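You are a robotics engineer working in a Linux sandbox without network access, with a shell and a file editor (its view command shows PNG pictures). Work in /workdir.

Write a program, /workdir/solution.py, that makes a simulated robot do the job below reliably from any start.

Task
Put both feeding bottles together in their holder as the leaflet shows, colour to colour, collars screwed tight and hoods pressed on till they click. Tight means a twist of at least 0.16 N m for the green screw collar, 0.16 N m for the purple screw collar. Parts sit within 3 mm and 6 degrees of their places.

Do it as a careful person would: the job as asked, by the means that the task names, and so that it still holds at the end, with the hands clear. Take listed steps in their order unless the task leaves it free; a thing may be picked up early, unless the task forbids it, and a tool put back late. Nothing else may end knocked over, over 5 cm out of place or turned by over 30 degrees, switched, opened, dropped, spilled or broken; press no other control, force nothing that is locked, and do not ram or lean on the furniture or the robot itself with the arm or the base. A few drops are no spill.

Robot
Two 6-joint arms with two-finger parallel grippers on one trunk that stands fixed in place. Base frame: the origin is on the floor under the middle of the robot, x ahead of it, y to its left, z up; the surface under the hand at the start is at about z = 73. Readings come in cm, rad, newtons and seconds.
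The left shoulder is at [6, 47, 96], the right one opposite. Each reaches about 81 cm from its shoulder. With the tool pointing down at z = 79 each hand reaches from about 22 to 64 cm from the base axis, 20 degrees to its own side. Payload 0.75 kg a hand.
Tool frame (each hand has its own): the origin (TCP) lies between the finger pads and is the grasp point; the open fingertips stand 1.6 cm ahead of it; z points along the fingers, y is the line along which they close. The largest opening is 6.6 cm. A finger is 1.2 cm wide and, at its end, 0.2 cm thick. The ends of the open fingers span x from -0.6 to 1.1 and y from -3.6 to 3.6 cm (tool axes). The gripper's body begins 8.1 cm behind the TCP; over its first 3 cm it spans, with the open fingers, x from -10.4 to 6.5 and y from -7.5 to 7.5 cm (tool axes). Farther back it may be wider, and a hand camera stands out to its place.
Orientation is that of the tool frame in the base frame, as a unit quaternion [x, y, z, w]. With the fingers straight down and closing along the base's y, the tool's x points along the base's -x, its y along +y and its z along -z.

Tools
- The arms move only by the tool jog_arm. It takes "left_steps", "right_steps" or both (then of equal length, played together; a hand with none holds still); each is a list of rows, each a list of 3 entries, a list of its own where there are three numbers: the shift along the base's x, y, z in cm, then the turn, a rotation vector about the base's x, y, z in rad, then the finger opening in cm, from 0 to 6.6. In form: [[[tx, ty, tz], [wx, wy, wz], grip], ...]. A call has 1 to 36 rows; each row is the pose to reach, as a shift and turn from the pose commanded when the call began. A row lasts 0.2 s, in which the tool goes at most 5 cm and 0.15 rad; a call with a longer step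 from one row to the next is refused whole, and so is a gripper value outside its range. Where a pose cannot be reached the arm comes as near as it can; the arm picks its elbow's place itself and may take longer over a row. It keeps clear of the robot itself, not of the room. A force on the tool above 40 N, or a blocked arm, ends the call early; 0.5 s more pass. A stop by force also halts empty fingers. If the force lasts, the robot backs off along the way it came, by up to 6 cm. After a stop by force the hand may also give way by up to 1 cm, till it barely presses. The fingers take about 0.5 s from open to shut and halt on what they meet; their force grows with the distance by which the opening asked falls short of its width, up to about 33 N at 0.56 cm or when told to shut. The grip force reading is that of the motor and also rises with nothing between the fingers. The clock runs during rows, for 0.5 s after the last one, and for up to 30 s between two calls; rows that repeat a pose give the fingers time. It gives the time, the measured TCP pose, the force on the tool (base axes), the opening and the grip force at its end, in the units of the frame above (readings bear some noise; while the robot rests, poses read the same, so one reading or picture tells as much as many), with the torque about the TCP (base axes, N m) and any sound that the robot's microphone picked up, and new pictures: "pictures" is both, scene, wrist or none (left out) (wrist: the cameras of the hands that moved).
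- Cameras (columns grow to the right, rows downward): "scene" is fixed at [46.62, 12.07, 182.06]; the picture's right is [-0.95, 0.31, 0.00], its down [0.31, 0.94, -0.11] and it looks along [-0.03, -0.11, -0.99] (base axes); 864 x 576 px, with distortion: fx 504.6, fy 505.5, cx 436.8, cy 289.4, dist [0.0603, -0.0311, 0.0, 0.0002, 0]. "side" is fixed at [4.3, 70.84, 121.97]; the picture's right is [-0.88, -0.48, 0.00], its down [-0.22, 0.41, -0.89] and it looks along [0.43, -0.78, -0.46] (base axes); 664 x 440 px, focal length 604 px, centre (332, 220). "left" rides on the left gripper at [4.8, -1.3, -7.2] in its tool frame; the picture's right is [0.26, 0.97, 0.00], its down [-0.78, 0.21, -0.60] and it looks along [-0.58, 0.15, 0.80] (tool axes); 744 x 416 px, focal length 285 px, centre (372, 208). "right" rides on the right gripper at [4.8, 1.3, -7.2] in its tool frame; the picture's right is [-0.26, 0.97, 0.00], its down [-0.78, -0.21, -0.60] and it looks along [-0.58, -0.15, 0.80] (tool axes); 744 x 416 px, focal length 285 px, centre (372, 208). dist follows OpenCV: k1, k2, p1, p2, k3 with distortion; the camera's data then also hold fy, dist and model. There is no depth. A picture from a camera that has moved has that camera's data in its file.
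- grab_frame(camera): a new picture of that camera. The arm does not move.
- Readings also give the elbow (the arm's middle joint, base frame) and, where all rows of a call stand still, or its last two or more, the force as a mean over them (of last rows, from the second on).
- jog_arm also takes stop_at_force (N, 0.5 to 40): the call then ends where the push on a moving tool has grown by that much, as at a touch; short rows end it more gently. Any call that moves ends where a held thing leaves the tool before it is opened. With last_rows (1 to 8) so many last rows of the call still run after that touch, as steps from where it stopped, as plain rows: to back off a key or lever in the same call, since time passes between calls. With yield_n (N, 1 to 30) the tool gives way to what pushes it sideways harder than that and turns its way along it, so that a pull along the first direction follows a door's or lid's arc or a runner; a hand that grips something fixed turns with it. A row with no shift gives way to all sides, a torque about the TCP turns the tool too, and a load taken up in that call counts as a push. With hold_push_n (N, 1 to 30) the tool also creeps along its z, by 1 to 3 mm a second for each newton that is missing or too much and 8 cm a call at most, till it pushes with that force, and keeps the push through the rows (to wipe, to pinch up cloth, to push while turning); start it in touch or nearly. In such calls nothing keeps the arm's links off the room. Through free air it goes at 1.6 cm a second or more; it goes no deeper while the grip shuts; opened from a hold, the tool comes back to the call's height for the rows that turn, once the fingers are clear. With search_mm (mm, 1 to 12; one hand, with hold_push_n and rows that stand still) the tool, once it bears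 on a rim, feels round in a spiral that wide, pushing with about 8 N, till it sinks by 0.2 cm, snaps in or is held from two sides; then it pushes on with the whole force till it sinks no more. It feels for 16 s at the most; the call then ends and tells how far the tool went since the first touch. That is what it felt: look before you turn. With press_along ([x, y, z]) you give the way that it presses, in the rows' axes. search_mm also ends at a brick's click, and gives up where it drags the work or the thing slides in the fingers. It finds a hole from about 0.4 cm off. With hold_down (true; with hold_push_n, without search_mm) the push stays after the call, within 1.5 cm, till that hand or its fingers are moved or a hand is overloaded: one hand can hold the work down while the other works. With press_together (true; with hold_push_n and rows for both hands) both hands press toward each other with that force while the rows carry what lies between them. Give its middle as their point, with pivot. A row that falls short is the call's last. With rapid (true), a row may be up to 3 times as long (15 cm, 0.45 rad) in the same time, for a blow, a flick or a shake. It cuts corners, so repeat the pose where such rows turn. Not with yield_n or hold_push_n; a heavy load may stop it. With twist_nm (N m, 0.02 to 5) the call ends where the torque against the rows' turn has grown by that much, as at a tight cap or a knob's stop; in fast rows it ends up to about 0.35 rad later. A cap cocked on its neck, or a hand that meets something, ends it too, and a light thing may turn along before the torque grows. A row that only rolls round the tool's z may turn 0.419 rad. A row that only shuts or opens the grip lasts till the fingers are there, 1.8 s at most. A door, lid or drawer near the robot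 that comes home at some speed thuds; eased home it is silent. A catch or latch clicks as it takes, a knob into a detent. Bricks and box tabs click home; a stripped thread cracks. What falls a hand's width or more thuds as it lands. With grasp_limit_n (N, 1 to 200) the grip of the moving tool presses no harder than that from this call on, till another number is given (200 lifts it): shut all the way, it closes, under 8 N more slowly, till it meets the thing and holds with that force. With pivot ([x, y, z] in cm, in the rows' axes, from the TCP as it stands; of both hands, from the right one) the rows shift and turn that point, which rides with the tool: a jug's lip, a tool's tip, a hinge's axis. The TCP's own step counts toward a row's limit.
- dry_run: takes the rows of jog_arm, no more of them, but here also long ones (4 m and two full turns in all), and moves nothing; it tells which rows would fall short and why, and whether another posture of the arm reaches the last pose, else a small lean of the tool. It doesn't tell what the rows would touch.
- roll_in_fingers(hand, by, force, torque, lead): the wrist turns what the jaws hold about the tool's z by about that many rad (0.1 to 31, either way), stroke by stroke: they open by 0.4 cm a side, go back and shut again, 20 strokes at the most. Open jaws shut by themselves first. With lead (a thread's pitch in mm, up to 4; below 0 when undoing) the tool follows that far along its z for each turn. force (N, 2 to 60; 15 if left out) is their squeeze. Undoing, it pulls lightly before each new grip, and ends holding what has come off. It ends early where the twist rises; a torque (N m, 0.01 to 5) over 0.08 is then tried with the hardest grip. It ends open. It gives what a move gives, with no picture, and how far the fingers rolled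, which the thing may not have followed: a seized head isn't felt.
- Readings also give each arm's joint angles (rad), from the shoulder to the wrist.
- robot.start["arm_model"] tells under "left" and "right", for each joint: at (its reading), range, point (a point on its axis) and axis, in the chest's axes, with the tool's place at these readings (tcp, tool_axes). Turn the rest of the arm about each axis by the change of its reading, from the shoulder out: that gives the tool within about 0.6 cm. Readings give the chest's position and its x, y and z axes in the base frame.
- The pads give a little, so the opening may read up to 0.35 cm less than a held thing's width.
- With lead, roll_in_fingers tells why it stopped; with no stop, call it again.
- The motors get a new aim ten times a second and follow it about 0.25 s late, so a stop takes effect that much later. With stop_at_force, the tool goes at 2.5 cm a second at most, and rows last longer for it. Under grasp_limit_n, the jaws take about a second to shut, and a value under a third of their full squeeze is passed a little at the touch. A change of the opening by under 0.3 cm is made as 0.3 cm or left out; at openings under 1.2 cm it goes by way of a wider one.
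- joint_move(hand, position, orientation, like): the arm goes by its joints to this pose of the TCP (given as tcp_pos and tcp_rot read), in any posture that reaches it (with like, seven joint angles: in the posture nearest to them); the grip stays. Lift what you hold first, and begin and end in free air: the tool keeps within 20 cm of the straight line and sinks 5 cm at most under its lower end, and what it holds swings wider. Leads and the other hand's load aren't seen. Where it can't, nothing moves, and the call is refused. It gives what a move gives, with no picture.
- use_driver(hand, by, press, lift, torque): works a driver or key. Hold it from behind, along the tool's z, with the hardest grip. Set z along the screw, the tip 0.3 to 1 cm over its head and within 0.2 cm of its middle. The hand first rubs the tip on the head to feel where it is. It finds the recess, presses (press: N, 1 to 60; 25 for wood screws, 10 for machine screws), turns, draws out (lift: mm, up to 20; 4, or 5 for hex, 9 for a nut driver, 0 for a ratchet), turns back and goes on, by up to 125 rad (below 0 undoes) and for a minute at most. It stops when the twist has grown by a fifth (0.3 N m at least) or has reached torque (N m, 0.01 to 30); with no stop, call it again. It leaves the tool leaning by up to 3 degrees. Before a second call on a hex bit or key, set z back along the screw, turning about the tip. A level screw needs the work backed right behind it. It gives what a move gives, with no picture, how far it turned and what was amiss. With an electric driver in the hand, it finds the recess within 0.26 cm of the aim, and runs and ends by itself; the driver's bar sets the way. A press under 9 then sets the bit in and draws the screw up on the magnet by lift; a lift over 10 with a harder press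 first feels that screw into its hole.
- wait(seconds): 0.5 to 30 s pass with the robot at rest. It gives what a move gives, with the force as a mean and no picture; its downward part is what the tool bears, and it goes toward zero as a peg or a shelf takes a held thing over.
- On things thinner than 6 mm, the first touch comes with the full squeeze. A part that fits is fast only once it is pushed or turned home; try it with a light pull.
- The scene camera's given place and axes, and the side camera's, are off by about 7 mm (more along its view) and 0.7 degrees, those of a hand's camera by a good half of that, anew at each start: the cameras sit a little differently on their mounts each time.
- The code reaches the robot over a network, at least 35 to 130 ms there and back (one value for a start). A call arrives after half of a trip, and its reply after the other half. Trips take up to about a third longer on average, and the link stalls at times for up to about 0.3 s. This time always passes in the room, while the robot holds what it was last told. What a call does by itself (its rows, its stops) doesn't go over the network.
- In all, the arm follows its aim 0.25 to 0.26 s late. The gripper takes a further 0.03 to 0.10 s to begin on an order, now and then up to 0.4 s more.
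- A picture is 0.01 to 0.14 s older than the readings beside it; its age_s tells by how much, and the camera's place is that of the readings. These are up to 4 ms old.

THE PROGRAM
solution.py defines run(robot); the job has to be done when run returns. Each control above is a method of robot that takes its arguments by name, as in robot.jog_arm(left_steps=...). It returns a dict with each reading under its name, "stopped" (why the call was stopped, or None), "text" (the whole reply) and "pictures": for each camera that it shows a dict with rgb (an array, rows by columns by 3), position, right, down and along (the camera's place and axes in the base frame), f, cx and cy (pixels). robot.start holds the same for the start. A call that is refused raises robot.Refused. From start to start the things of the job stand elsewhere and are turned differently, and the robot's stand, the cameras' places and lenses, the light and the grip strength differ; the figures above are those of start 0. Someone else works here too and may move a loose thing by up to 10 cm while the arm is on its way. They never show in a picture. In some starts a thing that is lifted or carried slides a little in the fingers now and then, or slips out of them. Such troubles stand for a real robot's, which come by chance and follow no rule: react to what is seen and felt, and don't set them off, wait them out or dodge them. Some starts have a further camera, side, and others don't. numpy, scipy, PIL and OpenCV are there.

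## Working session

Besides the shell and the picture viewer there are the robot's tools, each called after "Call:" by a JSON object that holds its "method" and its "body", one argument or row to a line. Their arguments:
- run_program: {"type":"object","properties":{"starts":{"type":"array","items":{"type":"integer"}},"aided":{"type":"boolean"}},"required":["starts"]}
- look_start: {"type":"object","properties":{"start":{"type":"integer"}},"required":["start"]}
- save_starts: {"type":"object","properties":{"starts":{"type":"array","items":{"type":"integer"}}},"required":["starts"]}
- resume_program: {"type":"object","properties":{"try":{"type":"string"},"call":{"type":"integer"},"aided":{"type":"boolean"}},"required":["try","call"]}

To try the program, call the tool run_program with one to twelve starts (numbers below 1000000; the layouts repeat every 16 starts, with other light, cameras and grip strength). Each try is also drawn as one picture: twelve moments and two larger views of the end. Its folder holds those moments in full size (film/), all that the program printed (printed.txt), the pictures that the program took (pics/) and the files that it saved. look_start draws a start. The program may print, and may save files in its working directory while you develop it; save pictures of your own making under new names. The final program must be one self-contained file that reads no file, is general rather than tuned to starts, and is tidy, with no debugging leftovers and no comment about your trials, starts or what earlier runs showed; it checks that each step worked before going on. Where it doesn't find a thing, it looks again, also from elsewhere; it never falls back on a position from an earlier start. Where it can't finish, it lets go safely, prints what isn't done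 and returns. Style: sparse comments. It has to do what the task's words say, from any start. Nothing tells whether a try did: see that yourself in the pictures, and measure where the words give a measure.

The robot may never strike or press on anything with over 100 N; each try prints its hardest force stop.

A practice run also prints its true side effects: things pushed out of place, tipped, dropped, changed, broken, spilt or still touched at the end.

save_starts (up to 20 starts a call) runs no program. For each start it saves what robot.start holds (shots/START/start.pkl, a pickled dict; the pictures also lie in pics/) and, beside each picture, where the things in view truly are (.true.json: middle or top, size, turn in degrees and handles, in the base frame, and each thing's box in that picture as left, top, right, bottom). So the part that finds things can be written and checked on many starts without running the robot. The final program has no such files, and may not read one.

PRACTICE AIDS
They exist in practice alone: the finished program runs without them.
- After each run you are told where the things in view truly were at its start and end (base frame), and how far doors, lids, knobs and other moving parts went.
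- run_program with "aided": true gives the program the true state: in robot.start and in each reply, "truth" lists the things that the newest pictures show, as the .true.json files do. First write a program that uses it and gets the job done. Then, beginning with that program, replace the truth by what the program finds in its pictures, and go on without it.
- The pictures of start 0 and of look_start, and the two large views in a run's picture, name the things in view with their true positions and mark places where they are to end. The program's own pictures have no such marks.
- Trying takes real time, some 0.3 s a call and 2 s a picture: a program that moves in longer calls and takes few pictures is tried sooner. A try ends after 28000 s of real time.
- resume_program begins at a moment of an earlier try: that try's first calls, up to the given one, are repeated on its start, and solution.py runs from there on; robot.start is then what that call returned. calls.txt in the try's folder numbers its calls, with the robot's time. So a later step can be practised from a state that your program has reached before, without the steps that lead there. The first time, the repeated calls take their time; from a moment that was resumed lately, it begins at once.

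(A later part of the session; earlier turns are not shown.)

```bash
cd /workdir && cat src/1_geom.py src/2_shapes.py src/3_vision.py
```

```text
"""Assemble two feeding bottles in their holder.

The scene camera finds the parts. The hand cameras fit their outlines, and one Kalman filter
turns these fits into the parts' poses and the true geometry of both arms. Lengths are in cm.
"""
from collections import namedtuple
from functools import cache

import cv2
import numpy as np
from scipy.spatial.transform import Rotation

TABLE = 73.0
X, Y, Z = np.eye(3)


class Trouble(Exception):
    """A step went wrong and may be tried again."""


# ---------------------------------------------------------------- geometry

def norm(v):
    return np.linalg.norm(v, axis=-1)


def unit(v):
    return v / (norm(v)[..., None] + 1e-12)


def turn(axis, angle):
    angle = np.asarray(angle, float)
    i, j = (axis + 1) % 3, (axis + 2) % 3
    R = np.zeros(angle.shape + (3, 3))
    R[..., axis, axis] = 1
    R[..., i, i] = R[..., j, j] = np.cos(angle)
    R[..., j, i], R[..., i, j] = np.sin(angle), -np.sin(angle)
    return R


def rot(vector):
    return Rotation.from_rotvec(vector).as_matrix()


def rotvec(R):
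    return Rotation.from_matrix(R).as_rotvec()


def pose(R=np.eye(3), p=np.zeros(3)):
    T = np.zeros(np.broadcast_shapes(np.shape(R)[:-2], np.shape(p)[:-1]) + (4, 4))
    T[..., :3, :3], T[..., :3, 3], T[..., 3, 3] = R, p, 1
    return T


def shift(p):
    return pose(p=np.asarray(p, float))


def lift(height):
    return shift(np.multiply.outer(height, Z))


def inverse(T):
    R = np.swapaxes(T[..., :3, :3], -1, -2)
    return pose(R, -(R @ T[..., :3, 3:])[..., 0])


def apply(T, points):
    return np.atleast_2d(points) @ np.swapaxes(T[..., :3, :3], -1, -2) + T[..., None, :3, 3]


def from_twist(x):
    return pose(rot(x[..., 3:]), x[..., :3])


def to_twist(T):
    return np.concatenate([T[..., :3, 3], rotvec(T[..., :3, :3])], -1)


def difference(A, B):
    return np.concatenate([A[..., :3, 3] - B[..., :3, 3], rotvec((A @ inverse(B))[..., :3, :3])], -1)


def tilt_of(T):
    return np.arccos(np.clip(T[..., 2, 2], -1, 1))


def grid(*axes):
    return [a.ravel() for a in np.meshgrid(*axes, indexing='ij')]


# ---------------------------------------------------------------- shapes

OUTER, INNER, BAND = range(3)
AROUND = (np.arange(64) + 0.5) * 2 * np.pi / 64


class Lathe:
    """A turned shape. Its (radius, height) profile runs from the underside up the outside."""

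    def __init__(self, profile, creases=(), bands=()):
        self.profile = np.array(profile, float)
        self.edges = np.diff(self.profile, axis=0)
        self.normals = unit(self.edges[:, ::-1] * [1, -1])
        self.convex = (self.normals[:-1] * self.edges[1:]).sum(1) < 0
        self.creased = np.isin(np.arange(1, len(self.edges)), creases)
        self.bands = np.reshape(bands, (-1, 3))
        self.radius, self.low, self.high = self.profile[:, 0].max(), self.profile[:, 1].min(), self.profile[:, 1].max()
        counts = np.ceil(norm(self.edges) / 0.2).astype(int)
        self.owner = np.repeat(np.arange(len(counts)), counts)
        share = np.concatenate([(np.arange(n) + 0.5) / n for n in counts])
        self.samples = self.profile[self.owner] + share[:, None] * self.edges[self.owner]
        self.spacing = (norm(self.edges) / counts)[self.owner]

    def blocks(self, points, rays, near=0.0):
        (r, z), (dr, dz) = self.profile[:-1].T, self.edges.T
        dz = np.where(abs(dz) < 1e-3, 1e-3, dz)
        a0, a1 = r + dr / dz * (points[:, 2:] - z), dr / dz * rays[:, 2:]
        a = (rays[:, :2] ** 2).sum(1)[:, None] - a1 ** 2 + 1e-12
        b = (points[:, :2] * rays[:, :2]).sum(1)[:, None] - a0 * a1
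        gap = b * b - a * ((points[:, :2] ** 2).sum(1)[:, None] - a0 ** 2)
        t = (np.multiply.outer([1, -1], np.sqrt(np.maximum(gap, 0))) - b) / a
        along = (points[:, 2:] + t * rays[:, 2:] - z) / dz
        return ((gap > 0) & (t > near) & (along >= 0) & (along <= 1)).any((0, 2))

    def outline(self, eye):
        """Edge points seen from the eye, the stretch of edge at each, outward normals and roles."""
        def table(*columns):
            return np.stack(np.broadcast_arrays(*columns), 1)

        away, arc = norm(eye[:2]) + 1e-9, AROUND[1] - AROUND[0]
        level = (self.normals * (self.profile[:-1] - [0, eye[2]])).sum(1)
        facing = self.normals[:, :1] * away * np.cos(AROUND) > level[:, None]
        crease = facing[:-1] & facing[1:] & self.creased[:, None]
        i, k = np.nonzero((facing[:-1] != facing[1:]) & self.convex[:, None] | crease)
        rows = [table(*self.profile[i + 1].T, AROUND[k], *unit(self.normals[i] + self.normals[i + 1]).T,
                      0, 0, self.profile[i + 1, 0] * arc, crease[i, k] * INNER)]
        grazing = (level / np.maximum(self.normals[:, 0] * away, 1e-9))[self.owner]
        m = abs(grazing) < 1
        for side in (1, -1):
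            rows.append(table(*self.samples[m].T, side * np.arccos(grazing[m]), *self.normals[self.owner[m]].T,
                              *(unit(self.edges[self.owner[m]]).T * self.spacing[m]), 0, OUTER))
        for r, z, up in self.bands:
            rows.append(table(r + 0.03, z, AROUND[away * np.cos(AROUND) > 1.5 * r], 0.02, up, 0, 0, r * arc, BAND))
        r, z, angle, nr, nz, tr, tz, ta, roles = np.concatenate(rows).T
        R = turn(2, angle + np.arctan2(eye[1], eye[0]))
        points, normals, tangents = ((R @ table(*v)[..., None])[..., 0] for v in ((r, 0, z), (nr, 0, nz), (tr, ta, tz)))
        rays = unit(eye - points)
        roles[(roles == OUTER) & self.blocks(points + 0.07 * normals, -rays)] = INNER
        seen = ~self.blocks(points + 0.02 * normals, rays)
        return points[seen], tangents[seen], normals[seen], roles[seen]

    def distance(self, points):
        r, z = norm(points[..., :2]), points[..., 2]
        beyond = np.stack([r - self.radius, np.maximum(self.low - z, z - self.high)], -1)
        return norm(np.maximum(beyond, 0)) + np.minimum(beyond.max(-1), 0)

    def skin(self):
        z, angle = grid(np.linspace(self.low, self.high, 4), AROUND[::8])
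        return np.c_[self.radius * np.cos(angle), self.radius * np.sin(angle), z]


class Slab:
    """A flat block. Edges that face the eye show at the height front, the others at its top."""

    def __init__(self, length, width, high, front, low=0.0):
        self.half, self.low, self.high, self.front = np.array([length, width, 0]) / 2, low, high, front
        self.radius = norm(self.half)
        self.normals = np.repeat([X, Y, -X, -Y], 40, axis=0)
        self.tangents = np.cross(Z, self.normals) * (2 * self.half - 1) / 40
        self.points = self.normals * self.half + self.tangents * np.tile(np.arange(40) - 19.5, 4)[:, None]

    def blocks(self, points, rays, near=0.0):
        t = (self.high - points[:, 2]) / (rays[:, 2] + 1e-9)
        return (t > near + 0.5) & (abs(points + t[:, None] * rays) < self.half)[:, :2].all(1)

    def outline(self, eye):
        heights = np.where((self.normals * (eye - self.points)).sum(1) > 0, self.front, self.high)
        return self.points + heights[:, None] * Z, self.tangents, self.normals, np.full(160, OUTER)

    def distance(self, points):
        beyond = abs(points - Z * (self.low + self.high) / 2) - self.half - Z * (self.high - self.low) / 2
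        return norm(np.maximum(beyond, 0)) + np.minimum(beyond.max(-1), 0)

    def skin(self):
        return np.r_[self.points[::4] + self.low * Z, self.points[2::4] + self.high * Z]


SHAPES = {
    'bottle': Lathe([(0, 0), (2.45, 0.05), (2.5, 8.37), (2.04, 9.16), (1.97, 10.8), (1.72, 10.8), (1.7, 9.2), (0, 9.2)],
                    creases=(4,), bands=[(2.5, 0.36, -1), (2.5, 1.13, 1), (2.5, 7.15, -1), (2.5, 8.15, 1)]),
    'vent': Lathe([(0, 0), (0.41, 0), (0.41, 6.6), (1.47, 6.6), (1.62, 7.2), (1.95, 7.2), (1.95, 7.45), (0.58, 7.45),
                   (0.58, 8.8), (0, 8.8)], creases=(8,)),
    'teat': Lathe([(0, 0), (1.95, 0), (1.95, 0.22), (1.48, 0.22), (1.43, 1.44), (1.19, 1.94), (0.81, 2.25), (0.55, 2.44),
                   (0.62, 3.33), (0.53, 3.76), (0.29, 3.94), (0, 4)]),
    'collar': Lathe([(1.55, 2.0), (2.1, 2.0), (2.1, 0), (2.5, 0), (2.5, 1.9), (2.05, 1.9), (2.05, 2.55), (1.85, 2.65),
                     (1.55, 2.65), (1.55, 2.0)], creases=(2, 8)),
    'hood': Lathe([(0, 4), (1.4, 3.7), (2.15, 1.9), (2.15, 0), (2.42, 0), (2.42, 1.99), (1.56, 3.93), (0.92, 4.25),
                   (0, 4.3)], creases=(3,)),
    'ring': Lathe([(0, 1), (3.1, 1), (3.1, 3.5), (2.85, 3.5), (2.58, 3.22), (2.58, 1), (0, 1)], creases=(5,)),
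    'peg': Lathe([(0, 0.8), (1, 0.8), (1, 3.8), (0.5, 3.8), (0.5, 1), (0, 1)]),
    'plate': Slab(18.95, 8.47, 0.9, 0.45),
    'board': Slab(20, 21, 0.71, 0.25),
    'card': Slab(29.7, 42, 0, 0, low=-0.3),
    'prop': Slab(19.3, 42, 6, 0),
    'stand': Slab(45, 130, 85, 0),
}
RINGS = {'green': -4.8 * X, 'purple': 4.8 * X}
CARD = pose(turn(1, -1.08), [7.0, 0, 13.3])
RESTS = {'bottle': (0, 90, 180), 'vent': (0, 78), 'teat': (0, 111), 'collar': (0, 90, 180), 'hood': (0, 90, 114, 180)}
SEEDS = {'leaflet': (['white'], 13, 9), 'holder': (['green', 'purple', 'white'], 2, 4), 'board': (['bamboo'], 0.8, 6),
         'bottle': (['white'], 5, 2), 'vent': ([None], 6, 1.5), 'teat': ([None], 2, 1.2), 'collar': ([None], 2, 1.8),
         'hood': ([None], 2, 1.8)}
LOOSE = {'part': np.array([1, 1, 0.5, 0.15, 0.15, 0.15]), 'leaflet': np.array([5, 5, 0.2, 0.02, 0.02, 0.2]),
         'holder': np.array([2, 2, 0.02, 0.002, 0.002, 0.2]), 'board': np.array([2, 2, 0.02, 0.002, 0.002, 0.2])}

Piece = namedtuple('Piece', 'shape colour offset')


class Thing:
    """A rigid thing made of pieces. T is its pose; None while its place is unknown."""

    def __init__(self, kind, colour, pieces=None):
        self.kind, self.colour = kind, colour
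        self.pieces = pieces or [Piece(SHAPES[kind], colour, pose())]
        self.middle = apply(self.pieces[0].offset, Z * self.pieces[0].shape.high * (0.8 if kind == 'vent' else 0.5))[0]
        self.size = min(self.pieces[0].shape.radius, 8)
        self.T, self.slot = None, None

    def __str__(self):
        return f'{self.colour} {self.kind}'

    def centre(self, T=None):
        return apply(self.T if T is None else T, self.middle)[..., 0, :]

    def moved(self, T, twist):
        centre = self.centre(T)
        return shift(centre) @ from_twist(twist) @ shift(-centre) @ T

    def underside(self, T):
        r, z = self.pieces[0].shape.profile.T
        return T[2, 3] + (z * T[2, 2] - r * norm(T[:2, 2])).min()

    def resting(self, point, tilt, yaw, ground):
        T = pose(turn(2, yaw) @ turn(1, tilt))
        return shift([*(point - self.centre(T))[:2], ground - (self.underside(T) if self.kind in RESTS else 0)]) @ T

    def distance(self, points):
        return np.min([piece.shape.distance(apply(inverse(self.T @ piece.offset), points)) for piece in self.pieces], 0)

    def skin(self):
        return np.concatenate([apply(piece.offset, piece.shape.skin()) for piece in self.pieces])


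# ---------------------------------------------------------------- pictures

HUES = {'blue': (-0.5, 0.27), 'purple': (0.2, 0.4)}
WOOD = np.float32([0.26, -0.3])
CELL = 0.5
PLAN = np.stack(np.meshgrid(np.arange(15, 110, CELL), np.arange(-85, 85, CELL), [0], indexing='ij'), -1)[:, :, 0]

Outline = namedtuple('Outline', 'points pixels normals roles colours margins share')
Fit = namedtuple('Fit', 'T twist weight pull score share')


def ramp(values, low, high):
    return np.clip((values - low) / (high - low), 0, 1).astype(np.float32)


def camera_pose(picture):
    axes = np.array([picture[name] for name in ('right', 'down', 'along')]).T
    return pose(Rotation.from_matrix(axes).as_matrix(), picture['position'])


class View:
    """A picture with a map for each colour. Colours are judged against the table's wood."""

    def __init__(self, picture, balances, learn):
        rgb = picture['rgb']
        self.focal = np.array([picture['f'], picture.get('fy', picture['f'])])
        self.centre = np.array([picture['cx'], picture['cy']]) - 0.5
        self.size = np.array(rgb.shape[1::-1])
        if picture.get('dist') is not None:
            K = np.r_[np.c_[np.diag(self.focal), self.centre], [Z]]
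            maps = cv2.initUndistortRectifyMap(K, np.array(picture['dist'], float), None, K, rgb.shape[1::-1], cv2.CV_32FC1)
            rgb = cv2.remap(rgb, *maps, cv2.INTER_CUBIC, borderMode=cv2.BORDER_REPLICATE)
        self.T = camera_pose(picture)
        self.image = cv2.GaussianBlur(rgb.astype(np.float32), (0, 0), 0.6)
        logs = np.log(cv2.GaussianBlur(self.image, (0, 0), 0.7) + 6)
        chroma, light = logs[..., ::2] - logs[..., 1:2], self.image.max(2)
        if learn or not balances:
            brown = (chroma[..., 0] > 0.12) & (chroma[..., 1] < -0.1) & (light > 50)
            brown &= chroma.sum(2) > np.percentile(chroma.sum(2)[brown], 80) - 0.07
            balances.append([*np.median(chroma[brown], 0), np.median(light[brown])])
        *wood, level = np.median(balances, 0)
        self.image /= level
        chroma, self.light = chroma + WOOD - np.float32(wood), light / level
        strength, self.yellow = norm(chroma), -chroma.sum(2)
        warm = ramp(chroma[..., 0], 0.05, 0.13) * ramp(self.light, 0.35, 0.5)
        self.maps = {'white': ramp(strength, 0.28, 0.14) * ramp(self.light, 0.55, 0.75),
                     'wood': ramp(chroma @ WOOD, 0.09, 0.13) * warm,
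                     'bamboo': ramp(self.yellow, 0.07, 0.13) * warm,
                     'amber': ramp(self.yellow, 0.05, 0.28) ** 2 * warm}
        self.maps['green'] = (ramp(chroma @ np.float32([-1, -0.45]), 0.07, 0.24) * ramp(chroma[..., 1], 0.05, -0.05)
                              * ramp(self.light, 0.15, 0.3))
        for name, hue in HUES.items():
            hue = np.float32(hue)
            match = (chroma @ hue - 0.8 * abs(chroma @ (hue[::-1] * [1, -1]))) / (hue @ hue)
            self.maps[name] = ramp(match, 0.1, 0.4) * ramp(self.light, 0.15, 0.3)
        dark = cv2.morphologyEx(np.uint8((self.light < 0.55) & (strength < 0.2) | (self.light < 0.12)), cv2.MORPH_OPEN,
                                np.ones((3, 3)))
        labels = cv2.connectedComponents(dark)[1]
        border = np.unique(np.r_[labels[2], labels[-3], labels[:, 2], labels[:, -3]])
        self.robot = cv2.dilate(np.float32(np.isin(labels, border[border > 0])), np.ones((5, 5)))

    def project(self, points):
        local = (points - self.T[:3, 3]) @ self.T[:3, :3]
        return local[..., :2] / np.maximum(local[..., 2:], 0.1) * self.focal + self.centre

    def inside(self, pixels):
        return ((pixels > 3) & (pixels < self.size - 4)).all(-1)

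    def from_above(self, image, height):
        pixels = self.project(PLAN + height * Z)
        return self.sample(image, pixels) * self.inside(pixels)

    def covered(self, things):
        mask = np.zeros_like(self.light)
        for thing in things:
            for piece in thing.pieces:
                points = apply(thing.T @ piece.offset, piece.shape.skin())
                points = points[(points - self.T[:3, 3]) @ self.T[:3, 2] > 2]
                if len(points) > 2:
                    cv2.fillConvexPoly(mask, cv2.convexHull(np.int32(self.project(points).round())), 1)
        return cv2.dilate(mask, np.ones((3, 3)))

    def scale(self, point):
        return self.focal[0] / max((point - self.T[:3, 3]) @ self.T[:3, 2], 1)

    def gradient(self, points, normals, centre):
        """How far points move along normals in the picture for a twist about the centre."""
        local = (points - self.T[:3, 3]) @ self.T[:3, :3]
        flat = normals * self.focal / local[:, 2:]
        g = np.c_[flat, -(flat * local[:, :2]).sum(1) / local[:, 2]] @ self.T[:3, :3].T
        return np.c_[g, np.cross(points - centre, g)]

    @staticmethod
    def sample(image, pixels):
        return cv2.remap(image, np.float32(pixels), None, cv2.INTER_LINEAR, borderMode=cv2.BORDER_REPLICATE)

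    def outline(self, thing, T, others, fingers=True):
        eye, parts, total = self.T[:3, 3], [], 1e-6
        solids = [(piece.shape, at @ piece.offset) for owner, at in [(thing, T)] + [(o, o.T) for o in others]
                  for piece in owner.pieces]
        for index, piece in enumerate(thing.pieces):
            if piece.colour is None:
                continue
            M = solids[index][1]
            points, tangents, normals, roles = piece.shape.outline(apply(inverse(M), eye)[0])
            pixels, ahead, outside = self.project(apply(M, np.array([points, points + tangents, points + 0.01 * normals])))
            spacing = 6 if isinstance(piece.shape, Slab) else 2.5
            keep = np.diff(np.floor(np.cumsum(np.minimum(norm(ahead - pixels) / spacing, 1))), prepend=0) > 0
            total += keep.sum()
            keep &= self.inside(pixels)
            if fingers and keep.any():
                keep &= self.sample(self.robot, pixels[None])[0] < 0.5
            points, normals = apply(M, points), unit((ahead - pixels)[:, ::-1] * [1, -1])
            normals *= np.sign((normals * (outside - pixels)).sum(1))[:, None]
            rays = unit(eye - points)
            for other, (shape, at) in enumerate(solids):
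                middle = apply(at, Z * shape.high / 2)[0]
                near = keep & (norm(np.cross(middle - points, rays)) < shape.radius + shape.high / 2)
                if other != index and near.any():
                    keep[near] = ~shape.blocks(apply(inverse(at), points[near]), rays[near] @ at[:3, :3], 0.1)
            colours = np.where((roles != BAND) & (piece.shape is SHAPES['bottle']), 'white', piece.colour)
            margins = np.full(len(points), max(1.5, 0.09 * piece.shape.radius * self.scale(M[:3, 3])))
            parts.append([a[keep] for a in (points, pixels, normals, roles, colours, margins)])
        columns = [np.concatenate(column) for column in zip(*parts)]
        return Outline(*columns, len(columns[0]) / total)

    def coloured(self, outline, pixels):
        values = np.zeros(pixels.shape[:2], np.float32)
        for colour in set(outline.colours):
            rows = outline.colours == colour
            values[rows] = self.sample(self.maps[colour], pixels[rows])
        return values

    def edges(self, outline, reach):
        """For each outline point, the offset to the best edge within reach and that edge's clearness."""
        offsets = np.arange(-reach - 1, reach + 2)
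        lines = outline.pixels[:, None] + np.arange(-reach - 3, reach + 4)[:, None] * outline.normals[:, None]
        across = outline.normals[:, None, ::-1] * [1, -1]
        shades = sum(self.sample(self.image, lines + k * across) for k in (-1, 0, 1)) / 3
        colour = self.coloured(outline, lines)
        within, beyond = colour[:, :-4], colour[:, 4:]
        gate = np.where(outline.roles[:, None] == INNER, 0.6 * np.maximum(within, beyond), np.maximum(within - beyond, 0))
        response = norm(shades[:, 3:-1] - shades[:, 1:-3])
        amber = outline.colours == 'amber'
        response[amber] += 0.3 * np.maximum(colour[amber, 1:-3] - colour[amber, 3:-1], 0)
        gate[amber] = np.maximum(gate[amber], 0.4 * within[amber]) * 2
        response *= gate * (1 - self.sample(self.robot, lines[:, 2:-2]))
        best = (np.sqrt(response) * np.exp(-0.5 * (offsets / reach) ** 2))[:, 1:-1].argmax(1) + 1
        a, b, c = (response[np.arange(len(best)), best + k] for k in (-1, 0, 1))
        offset = offsets[best] + np.clip(0.5 * (a - c) / np.minimum(a - 2 * b + c, -1e-6), -0.5, 0.5)
        return offset, ramp(b, 0.02, 0.13) * (b >= np.maximum(a, c))

    def slide(self, outline, spread):
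        """The shift of the whole outline that best parts its colour from the surroundings, and how well."""
        reach = np.minimum(3 * np.sqrt(np.diag(spread)) + 1, 120)
        shifts = np.stack(grid(*(np.linspace(-r, r, 2 * int(min(r / 1.5, 20)) + 1) if r > 1.5 else [0] for r in reach)), 1)
        rows = np.flatnonzero(outline.roles != INNER)
        if not len(rows):
            return np.zeros(2), 0
        few = Outline(*(column[rows[::len(rows) // 60 + 1]] for column in outline[:-1]), 1)
        within, beyond = (self.coloured(few, (few.pixels + side * few.margins[:, None] * few.normals)[:, None] + shifts)
                          for side in (-1, 1))
        far = (shifts @ np.linalg.inv(spread + np.eye(2)) * shifts).sum(1)
        contrast = (within - beyond).mean(0) - 0.008 * far
        return shifts[contrast.argmax()], contrast.max()

    def marks(self, thing, T):
        """From -1 to 1: whether the marks show that tell a part from its look-alikes."""
        if thing.kind == 'bottle':
            outline = self.outline(thing, T, [])
            bands = outline.roles == BAND
            steps = np.array([-0.35, 0.5])[:, None, None] * self.scale(thing.centre(T)) * outline.normals[bands]
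            band, beside = self.sample(self.yellow, outline.pixels[bands] + steps).mean(1) if bands.any() else (0, 0)
            return np.clip(8 * (band - beside), -1, 1) * (1 if thing.colour == 'green' else -1)
        if thing.kind not in ('teat', 'collar', 'hood'):
            return 0
        middle = self.project(apply(T, np.c_[0.7 * np.cos(AROUND), 0.7 * np.sin(AROUND), np.full(64, 2.2)]))[None]
        if thing.kind == 'teat':
            return np.clip(4 * self.sample(self.maps['amber'], middle).mean() - 2, -1, 1)
        hole = ramp(self.sample(self.light, middle), 0.5, 0.3).mean()
        return 2 * hole - 1 if thing.kind == 'collar' else 1 - 2 * hole

    def merit(self, thing, fit):
        return fit.score * fit.share ** 0.2 + 0.2 * self.marks(thing, fit.T) - 0.05 * round(tilt_of(fit.T))

    def fit(self, thing, start, doubt, others, rounds=7):
        """Fit a thing's outline, from a pose with the covariance doubt. None where too little of it shows."""
        centre, twist = thing.centre(start), np.zeros(6)
        scale, outline = self.scale(centre), self.outline(thing, start, others, fingers=False)
        if len(outline.points) < 12:
            return None
        J = self.gradient(np.tile(outline.points.mean(0), (2, 1)), np.eye(2), centre)
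        spread = J @ doubt @ J.T
        gain = doubt @ J.T @ np.linalg.inv(spread + np.eye(2))
        if spread.trace() > 8:
            twist = gain @ self.slide(outline, spread)[0]
        rest, J = doubt - gain @ J @ doubt, self.gradient(outline.points, outline.normals, centre)
        widest = np.clip(3 + 2 * np.sqrt((J @ rest * J).sum(1).mean()), 3, 20)
        for reach in np.round(np.geomspace(widest, 2, rounds)).astype(int):
            T = thing.moved(start, twist)
            outline = self.outline(thing, T, others)
            if len(outline.points) < 12:
                return None
            offset, clear = self.edges(outline, reach)
            weights = 0.5 * clear / (1 + (offset / (0.4 * reach)) ** 2) * np.where(outline.roles == INNER, 0.5, 1)
            J = self.gradient(outline.points, outline.normals, thing.centre(T))
            weight = (J.T * weights) @ J
            pull = (J.T * weights) @ offset + weight @ twist
            twist = np.linalg.solve(np.eye(6) + doubt @ weight, doubt @ pull)
        score = np.mean(clear * np.exp(-0.5 * (offset / (0.7 + 0.025 * scale)) ** 2))
        return Fit(thing.moved(start, twist), twist, weight, pull, score, outline.share)
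```

```bash
cd /workdir && cat src/4_arm.py src/5_world.py
```

```text
# ---------------------------------------------------------------- arms

UPPER_ARM, FOREARM, HAND = np.array([5.955, 0, 30]), 30.0, 19.97
REACH = 59.5
LOW = np.array([-1.9, -1.3, 0.3, -1.7, 0.35, -2.9])
HIGH = np.array([1.9, 1.15, 2.8, 1.7, 2.1, 2.9])
STIFFNESS = np.array([200, 200, 200, 150, 150, 20.0])
ARM_DOUBT = np.array([.015, .01, .01, .04, .04, .04, .4, .4, .5, .007, .007, .007, .4, .3, .5, .005, .005, .005])


class Arm:
    """One arm. Its unknowns are six joint offsets, the pose of its foot and that of its camera."""

    def __init__(self, robot, name):
        self.robot, self.name = robot, name
        self.side = 1 if name == 'left' else -1
        self.shoulder = np.array([6, 47 * self.side, 96.0])
        self.signs = np.array([-1, 1, 1, -1, 1, -1]) if name == 'left' else np.ones(6)
        self.errors = np.zeros(18)
        self.home = np.array([0, -0.65, 2.2, 0, 1.5, 0])
        self.opening, self.synced, self.heard, self.held, self.grip, self.view = 6.6, False, '', None, None, None
        # Friction acts as play: command minus reading = centre + direction * half width.
        self.play = np.array([[0, 4], [-12, 12], [0, 10], [0, 5], [0, 4], [0, 4]]) * 1e-3
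        self.play_doubt = np.array([np.diag([1e-4, (0.4 * w) ** 2]) for w in self.play[:, 1]])
        self.read(robot.start)
        self.command, self.anchor = self.q, self.q
        self.mount = inverse(self.forward(self.q)) @ camera_pose(robot.start['pictures'][name])

    def read(self, reply):
        self.q = np.delete(reply[self.name + '_joint angles'], 2) * self.signs
        self.refine(pose(Rotation.from_quat(reply[self.name + '_tcp_rot']).as_matrix(), reply[self.name + '_tcp_pos']), 1e-3)
        self.width = reply[self.name + '_width']
        self.force = np.array(reply[self.name + '_force'])
        self.moment = np.array(reply[self.name + '_moment'])
        self.heard += ' '.join(line for line in reply['text'].splitlines() if line.startswith('heard'))

    def refine(self, T, angle_noise):
        """Poses are read more finely than joint angles."""
        noise = np.repeat([0.01, angle_noise], 3)
        J, miss = self.jacobian(self.q) / noise[:, None], difference(T, self.forward(self.q)) / noise
        self.q = self.q + np.linalg.solve(J.T @ J + np.eye(6) / 0.001 ** 2, J.T @ miss)

    def frames(self, q):
        R = [turn(2, q[..., 0])]
        for j, axis in enumerate((1, 1, 2, 1, 2), 1):
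            R.append(R[-1] @ turn(axis, q[..., j]))
        elbow = self.shoulder + R[1] @ UPPER_ARM
        return R, elbow, elbow + FOREARM * R[2][..., 2]

    def forward(self, q):
        R, _, wrist = self.frames(q)
        return pose(R[5], wrist + HAND * R[5][..., 2])

    def jacobian(self, q):
        R, elbow, wrist = self.frames(q)
        axes = np.array([r[:, k] for r, k in zip(R, (2, 1, 1, 2, 1, 2))])
        pivots = np.array([self.shoulder, self.shoulder, elbow, wrist, wrist, wrist])
        return np.c_[np.cross(axes, wrist + HAND * R[5][:, 2] - pivots), axes].T

    def foot(self, errors):
        return shift(self.shoulder) @ from_twist(errors[..., 6:12]) @ shift(-self.shoulder)

    def tool(self, q=None, errors=None):
        errors = self.errors if errors is None else errors
        return self.foot(errors) @ self.forward((self.q if q is None else q) + errors[..., :6])

    def camera(self, q, errors):
        return self.tool(q, errors) @ self.mount @ from_twist(errors[..., 12:])

    def solve(self, T):
        """Joint readings that put the tool at T, and the room left to the limits (below 0: out of reach)."""
        T = inverse(self.foot(self.errors)) @ T
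        R = T[..., :3, :3]
        wrist = T[..., :3, 3] - HAND * R[..., 2] - self.shoulder
        upper, crook = norm(UPPER_ARM), np.arctan2(UPPER_ARM[0], UPPER_ARM[2])
        d = np.clip(norm(wrist), 5, upper + FOREARM - 0.1)
        swing = np.arctan2(wrist[..., 1], wrist[..., 0])
        rise = np.arctan2(norm(wrist[..., :2]), wrist[..., 2]) - crook
        rise = rise - np.arccos((upper ** 2 + d ** 2 - FOREARM ** 2) / (2 * upper * d))
        bend = np.pi + crook - np.arccos((upper ** 2 + FOREARM ** 2 - d ** 2) / (2 * upper * FOREARM))
        M = np.swapaxes(turn(2, swing) @ turn(1, rise + bend), -1, -2) @ R
        q = np.stack([swing, rise, bend, np.arctan2(M[..., 1, 2], M[..., 0, 2]), np.arccos(np.clip(M[..., 2, 2], -1, 1)),
                      np.arctan2(M[..., 2, 1], -M[..., 2, 0])], -1) - self.errors[:6]
        return q, np.minimum(np.minimum(q - LOW, HIGH - q).min(-1), (REACH - norm(wrist)) / 10)

    def bearing(self, point):
        return np.arctan2(point[..., 1] - self.shoulder[1], point[..., 0] - self.shoulder[0])

    def downward(self, point, roll=0.0, lean=0.0):
        return turn(2, self.bearing(point)) @ turn(1, -np.asarray(lean)) @ turn(2, roll) @ turn(1, np.pi)

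    def sync(self):
        """Rows count from the commanded pose, which a stop leaves unknown; a joint move sets it anew."""
        T = self.forward(self.q)
        try:
            reply = self.robot.joint_move(hand=self.name, position=T[:3, 3].tolist(),
                                          orientation=Rotation.from_matrix(T[:3, :3]).as_quat().tolist(),
                                          like=np.insert(self.q * self.signs, 2, 0).tolist())
        except self.robot.Refused:
            return
        self.command, self.synced = self.q.copy(), not reply['stopped']
        self.read(reply)

    def send(self, commands, **options):
        path = [self.command]
        for command in commands:
            stride = to_twist(inverse(self.forward(path[-1])) @ self.forward(command))
            count = int(max(norm(stride[:3]) / 4.5, norm(stride[3:]) / 0.135)) + 1
            path += list(np.linspace(path[-1], command, count + 1)[1:])
        for first in range(1, len(path), 36):
            start, poses = self.forward(self.command), self.forward(np.array(path[first:first + 36]))
            rows = [[(T[:3, 3] - start[:3, 3]).tolist(), rotvec(T[:3, :3] @ start[:3, :3].T).tolist(), self.opening]
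                    for T in poses]
            reply = self.robot.jog_arm(**{self.name + '_steps': rows}, **options)
            self.read(reply)
            self.command = path[first:first + 36][-1]
            if reply['stopped']:
                self.command, self.synced = self.q + self.play[:, 0], False
                self.play_doubt[:, 0, 0] += 4e-4
                raise Trouble(f"the {self.name} arm stopped: {reply['stopped']}")

    def drive(self, path, free=True):
        """Follow joint readings, leading each joint by its play; in free air the play is learnt."""
        q, start, command, way, commands = self.q, self.q, self.command, np.zeros(6), []
        for target in path:
            moves = abs(target - q) > 0.0012
            way = np.where(moves, np.sign(target - q), way)
            command = np.where(moves, target + self.play[:, 0] + way * self.play[:, 1], command)
            q = np.where(moves, target, q)
            commands.append(command)
        self.send(commands + commands[-1:])
        self.play_doubt[:, 0, 0] += 0.0005 ** 2 + (0.01 * norm((q - start)[1:5])) ** 2
        for j in np.flatnonzero(way * free):
            h, P = np.array([1, way[j]]), self.play_doubt[j]
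            gain = P @ h / (h @ P @ h + 0.002 ** 2)
            self.play[j] += gain * (self.command[j] - self.q[j] - h @ self.play[j])
            self.play_doubt[j] -= np.outer(gain, h @ P)

    def follow(self, corners, speed=3.5):
        """Run through joint postures with a soft start and end."""
        corners = np.array(corners)
        strides = to_twist(inverse(self.forward(corners[:-1])) @ self.forward(corners[1:]))
        effort = np.maximum(norm(strides[:, :3]) / speed, norm(strides[:, 3:]) / 0.11)
        effort = np.r_[0, np.cumsum(np.maximum(effort, abs(np.diff(corners, axis=0)).max(1) / 0.2) + 1e-6)]
        t = np.linspace(0, 1, int(effort[-1] * 1.2) + 2)[1:]
        t = (t - 0.5 * np.sin(2 * np.pi * t) / (2 * np.pi)) * effort[-1]
        self.drive(np.stack([np.interp(t, effort, column) for column in corners.T], 1))

    def line(self, T, count):
        start, t = self.tool(), np.arange(1, count + 1)[:, None] / count
        R = rot(t * rotvec(T[:3, :3] @ start[:3, :3].T)) @ start[:3, :3]
        path, room = self.solve(pose(R, start[:3, 3] + t * (T[:3, 3] - start[:3, 3])))
        if room[-1] < -0.08 or abs(np.diff(np.r_[[self.q], path], axis=0)).max() > 1:
            raise Trouble(f'the {self.name} arm cannot reach')
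        return path

    def move(self, T, speed=1.2, free=True):
        away = to_twist(inverse(self.tool()) @ T)
        self.drive(self.line(T, int(max(norm(away[:3]) / speed, norm(away[3:]) / 0.06)) + 1), free)

    def settle(self, T, point=np.zeros(3), tolerance=0.06):
        """Bring a point that rides with the tool to its place, stirring as few joints as will do."""
        weights = np.array([1, 1, 0.3, 4, 4, 1.5])
        subsets = (np.arange(1, 64)[:, None] >> np.arange(6) & 1).astype(bool)
        for _ in range(8):
            now, J = self.tool(), self.jacobian(self.q + self.errors[:6])
            miss = np.r_[(apply(T, point) - apply(now, point))[0], rotvec(T[:3, :3] @ now[:3, :3].T)]
            if norm(miss[:2]) < tolerance and abs(miss[2]) < 0.15 and norm(miss[3:]) < 0.02:
                return
            J[:3] += np.cross(J[3:].T, now[:3, :3] @ point).T
            A = (J * weights[:, None]) * subsets[:, None]
            steps = np.linalg.solve(A.transpose(0, 2, 1) @ A + 0.5 * np.eye(6), (miss * weights @ A)[..., None])
            cost = (((A @ steps)[..., 0] - miss * weights) ** 2).sum(1) + (A ** 2).sum((1, 2)) * 0.0015 ** 2
            cost += 1e3 * (subsets & (abs(steps[..., 0]) < 0.0013)).any(1)
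            if cost.min() > 1e3:
                return
            self.drive([self.q + steps[cost.argmin(), :, 0]])

    def press(self, force):
        """Change the downward push to about this force, without pushing sideways."""
        change = np.clip(force - self.force[2], -25, 10)
        self.send([self.command - self.jacobian(self.q + self.errors[:6])[2] * change / 100 / STIFFNESS] * 2)

    def roll(self, angle):
        self.send([self.command + [0, 0, 0, 0, 0, angle]] * 2)

    def reload(self, heavy):
        """A load that is taken up or set down shifts the play."""
        self.play_doubt[1:5, 0, 0] += (0.01 if heavy else 0.001) ** 2

    def jaws(self, opening, force=200):
        self.opening = opening
        self.send([self.command] * 4, grasp_limit_n=force)



# ---------------------------------------------------------------- the world

SETS = ('green', 'purple')
ORDER = ('bottle', 'vent', 'teat', 'collar', 'hood')
PLAIN_FIRST = ('holder', 'board', 'leaflet', 'bottle', 'vent', 'collar', 'hood', 'teat')
SCENE_DOUBT = [0.6, 0.6, 1.2, 0.012, 0.012, 0.012]
SHAKE = [0.025, 0.025, 0.025, 0.001, 0.001, 0.001]
EPS = 1e-5


def motion(poses, point):
    """The twists about a point that lead from the first pose to each of the slightly changed others."""
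    D = poses[1:] @ inverse(poses[0])
    return np.c_[apply(D, point)[:, 0] - point, rotvec(D[:, :3, :3])].T / EPS


def nudged(x):
    return x + EPS * np.eye(len(x) + 1, len(x), -1)


class World:
    """What is known of arms, cameras and things, with one covariance over all their errors."""

    def __init__(self, robot):
        self.robot, self.balances = robot, {}
        self.arms = [Arm(robot, 'left'), Arm(robot, 'right')]
        self.leaflet = Thing('leaflet', 'white', [Piece(SHAPES['card'], 'white', CARD),
                                                  Piece(SHAPES['prop'], None, shift(9.65 * X))])
        self.holder = Thing('holder', 'white', [Piece(SHAPES['plate'], 'white', pose())] +
                            [Piece(SHAPES['ring'], colour, shift(place)) for colour, place in RINGS.items()])
        self.boards = [Thing('board', 'bamboo') for _ in SETS]
        self.parts = {(kind, colour): Thing(kind, {'vent': 'blue', 'teat': 'amber'}.get(kind, colour))
                      for kind in ORDER for colour in SETS}
        self.things = [self.leaflet, self.holder, *self.boards, *self.parts.values()]
        self.arms[0].slot, self.arms[1].slot, self.scene_slot, self.shake_slot = (
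            slice(0, 18), slice(18, 36), slice(36, 42), slice(42, 48))
        for i, thing in enumerate(self.things):
            thing.slot = slice(48 + 6 * i, 54 + 6 * i)
        self.P = np.diag(np.r_[ARM_DOUBT, ARM_DOUBT, SCENE_DOUBT, np.zeros(6 + 6 * len(self.things))] ** 2)
        self.scene_errors, self.shake, self.table = np.zeros(6), np.zeros(6), None

    def known(self, *but):
        return [thing for thing in self.things if thing.T is not None and thing not in but]

    def forget(self, slot, doubt):
        self.P[slot], self.P[:, slot] = 0, 0
        self.P[slot, slot] = np.diag(np.square(doubt))

    def loosen(self, thing, doubt):
        self.P[thing.slot, thing.slot] += np.diag(np.square(doubt))

    def update(self, G, weight, pull):
        PG = self.P @ G.T
        K = PG @ np.linalg.inv(np.eye(len(G)) + weight @ G @ PG)
        self.P -= K @ weight @ PG.T
        self.P = (self.P + self.P.T) / 2
        x = K @ pull
        for arm in self.arms:
            arm.errors = arm.errors + x[arm.slot]
        self.scene_errors, self.shake = self.scene_errors + x[self.scene_slot], self.shake + x[self.shake_slot]
        for thing in self.known():
            thing.T = thing.moved(thing.T, x[thing.slot])

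    def carry(self, arm):
        """Move the held thing along with the tool."""
        if arm.held:
            errors, thing = nudged(arm.errors), arm.held
            D = arm.tool(arm.q, errors) @ inverse(arm.tool(arm.anchor, errors))
            thing.T, F = D[0] @ thing.T, np.eye(len(self.P))
            F[thing.slot, thing.slot] = np.kron(np.eye(2), D[0, :3, :3])
            F[thing.slot, arm.slot] = motion(D, thing.centre())
            self.P = F @ self.P @ F.T
        arm.anchor = arm.q

    def picture(self, arm=None):
        name = arm.name if arm else 'scene'
        return self.open(self.robot.grab_frame(camera=name)['pictures'][name], arm)

    def open(self, picture, arm):
        view = View(picture, self.balances.setdefault(arm, []), not (arm and arm.held))
        view.arm, view.given, self.shake = arm, view.T, np.zeros(6)
        self.forget(self.shake_slot, SHAKE)
        if arm:
            arm.refine(view.given @ inverse(arm.mount), 2e-4)
            self.carry(arm)
            arm.view = view
        self.aim(view)
        return view

    def aim(self, view):
        shake = from_twist(nudged(self.shake))
        if view.arm:
            view.slot, poses = view.arm.slot, view.arm.camera(view.arm.q, nudged(view.arm.errors))
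        else:
            view.slot, poses = self.scene_slot, view.given @ from_twist(nudged(self.scene_errors))
        view.T, view.changes = poses[0] @ shake[0], ((view.slot, poses), (self.shake_slot, poses[0] @ shake))

    def link(self, view, thing):
        """How the errors move a thing against the camera, and the noise of a fit that no picture averages out."""
        G, ray = np.zeros((6, len(self.P))), thing.centre() - view.T[:3, 3]
        G[:, thing.slot] = np.eye(6)
        for slot, poses in view.changes:
            G[:, slot] = -motion(poses, thing.centre())
        pixel, size = 1 / view.scale(thing.centre()), thing.size
        noise = np.zeros((6, 6))
        noise[:3, :3] = (0.01 + 0.25 * pixel) ** 2 * np.eye(3) + np.outer(ray, ray) * ((0.012 + 0.25 * pixel) / size) ** 2
        noise[3:, 3:] = ((0.025 + 0.5 * pixel) / size) ** 2 * np.eye(3)
        return G, noise

    def measure(self, view, thing, mark, slack=np.zeros(6)):
        """Fit a thing where it is expected and learn from it; slack allows for its having moved."""
        G, noise = self.link(view, thing)
        doubt = G @ self.P @ G.T + noise + np.diag(np.square(slack))
        fit = view.fit(thing, thing.T, doubt, self.known(thing))
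        if fit is None or fit.share < 0.25:
            return None
        if fit.score < mark or fit.twist @ np.linalg.solve(doubt, fit.twist) > 18:
            return False
        self.loosen(thing, slack)
        damp = np.linalg.inv(np.eye(6) + fit.weight @ noise)
        self.update(G, damp @ fit.weight, damp @ fit.pull)
        self.aim(view)
        return True

    def observe(self, view, but=()):
        """Learn from all that the picture shows, the plainest things first. Returns what became of each."""
        order = sorted(self.known(*but), key=lambda thing: PLAIN_FIRST.index(thing.kind))
        seen = dict.fromkeys(order, False)
        for mark in (0.65, 0.5, 0.33):
            if mark > 0.4 or any(seen.values()):
                seen.update({thing: self.measure(view, thing, mark) for thing in order if seen[thing] is False})
        return seen

    def map_table(self, view):
        wood = np.uint8(view.from_above(view.maps['wood'], TABLE) > 0.5)
        wood = cv2.morphologyEx(wood, cv2.MORPH_OPEN, np.ones((13, 13)))
        contours = cv2.findContours(wood, cv2.RETR_EXTERNAL, cv2.CHAIN_APPROX_SIMPLE)[0]
        contour = np.concatenate([c for c in contours if cv2.contourArea(c) >= 0.2 * max(map(cv2.contourArea, contours))])
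        top = np.pad(cv2.fillConvexPoly(np.zeros_like(wood), cv2.convexHull(contour), 1)[1:-1, 1:-1], 1)
        self.table = cv2.distanceTransform(top, cv2.DIST_L2, 5) * CELL

    def inland(self, points):
        """How far points lie within the table's edge."""
        cells = np.clip((points - PLAN[0, 0])[..., :2] / CELL, 0, np.array(self.table.shape) - 1).astype(int)
        return self.table[cells[..., 0], cells[..., 1]]

    def ground(self, point):
        on_board = [board.distance(np.r_[point[:2], TABLE + 0.3][None]) < 0 for board in self.boards if board.T is not None]
        return TABLE + 0.8 * np.any(on_board)

    def seeds(self, view, thing):
        free = 1 - view.covered([other for other in self.known(thing) if other.kind != 'board' or thing.kind == 'board'])
        colours, height, radius = SEEDS[thing.kind]
        eye = view.T[:3, 3]
        on_table = self.inland(eye + (PLAN - eye) * (eye[2] - TABLE) / max(eye[2] - TABLE - height, 1)) > 0
        plans = [view.from_above(view.maps[colour or thing.colour] * free, TABLE + height) * on_table for colour in colours]
        near, wide = ([cv2.GaussianBlur(plan, (0, 0), k * radius / CELL) for plan in plans] for k in (1, 2))
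        density = np.min(np.subtract(near, wide), 0)
        density *= np.min([norm(PLAN[..., :2] - arm.shoulder[:2]) for arm in self.arms], 0) < (80 if thing.kind in RESTS else 110)
        peaks = np.argwhere((density == cv2.dilate(density, np.ones((9, 9)))) & (density > max(0.2 * density.max(), 0.02)))
        return [PLAN[i, j] for i, j in sorted(peaks, key=lambda peak: -density[tuple(peak)])[:5]]

    def candidates(self, view, thing):
        """Fits of a thing all over the picture, in each way that it can rest."""
        doubt, others = LOOSE.get(thing.kind, LOOSE['part']), self.known(thing)
        yaws = {'leaflet': range(-40, 41, 20), 'board': range(0, 180, 20)}.get(thing.kind, range(0, 360, 24))
        for seed in self.seeds(view, thing):
            ground = self.ground(seed) if thing.kind in RESTS else TABLE
            poses = [thing.resting(seed, np.radians(tilt), np.radians(yaw), ground) for tilt in RESTS.get(thing.kind, [0])
                     for yaw in (yaws if tilt % 180 or thing.kind not in RESTS else [0])]
            spread = np.eye(2) * (0.8 * doubt[0] * view.scale(thing.centre(poses[0]))) ** 2
            contrast = [view.slide(view.outline(thing, T, []), spread)[1] for T in poses]
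            for k in {0, *np.argsort(contrast)[-3:]}:
                fit = view.fit(thing, poses[k], np.diag(doubt ** 2), others)
                yield fit and view.fit(thing, fit.T, np.diag((doubt / 3) ** 2), others)

    def adopt(self, view, thing, fits, mark):
        """Take the best of some fits as the thing's new pose, if it beats the mark."""
        fits = [fit for fit in fits if fit and fit.share > 0.3 and fit.score > 0.3]
        merits = [view.merit(thing, fit) for fit in fits]
        if not fits or max(merits) < mark:
            return False
        thing.T = fits[np.argmax(merits)].T
        self.forget(thing.slot, LOOSE.get(thing.kind, LOOSE['part']) * [3, 3, 1, 1, 1, 1])
        self.measure(view, thing, 0.3)
        return True

    def search(self, view, thing):
        return self.adopt(view, thing, self.candidates(view, thing), 0.25)

    def inspect(self, view, thing, roam=True):
        """Make sure of one thing, which may have moved or been misjudged. Returns whether it was seen."""
        G, noise = self.link(view, thing)
        others, doubt = self.known(thing), LOOSE.get(thing.kind, LOOSE['part']) / 2
        near = view.fit(thing, thing.T, G @ self.P @ G.T + noise, others)
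        mark = max(view.merit(thing, near) + 0.1, 0.35) if near else 0.35
        tilts = [0 * X, X, -X, Y, -Y] if thing.kind in RESTS and mark < 0.85 else [0 * X]
        fits = [view.fit(thing, thing.moved(thing.T, np.r_[0, 0, 0, 0.3 * tilt]), np.diag(doubt ** 2), others)
                for tilt in tilts]
        if roam and (not near or near.score < 0.55):
            fits += self.candidates(view, thing)
        return (self.adopt(view, thing, fits, mark) or self.measure(view, thing, 0.33)
                or self.measure(view, thing, 0.33, doubt / 2))

    def level(self, thing, height):
        """Learn from a thing's standing flat at a known height."""
        G = np.zeros((3, len(self.P)))
        G[:, thing.slot] = np.eye(6)[2:5]
        weight = np.diag(1 / np.square([0.04, 0.004, 0.004]))
        self.update(G, weight, weight @ np.r_[height - thing.T[2, 3], np.cross(thing.T[:3, 2], Z)[:2]])

    def add_pegs(self, view):
        """Each board has a peg in one corner. Count one wherever the corner is not seen to be bare."""
        parts = self.known(*self.boards)
        doubtful = np.maximum(view.covered(parts), cv2.dilate(ramp(view.light, 0.6, 0.4), np.ones((3, 3))))
        for board in set(self.boards) & set(self.known()):
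            board.pieces = board.pieces[:1]
            for corner in np.stack(grid([-6, 6], [-6, 6], [3.8]), 1):
                top = apply(board.T, corner)
                if view.sample(doubtful, view.project(top)[None]) > 0.5 and min(p.distance(top - 2 * Z) for p in parts) > 0:
                    board.pieces.append(Piece(SHAPES['peg'], None, shift(corner * [1, 1, 0])))
```

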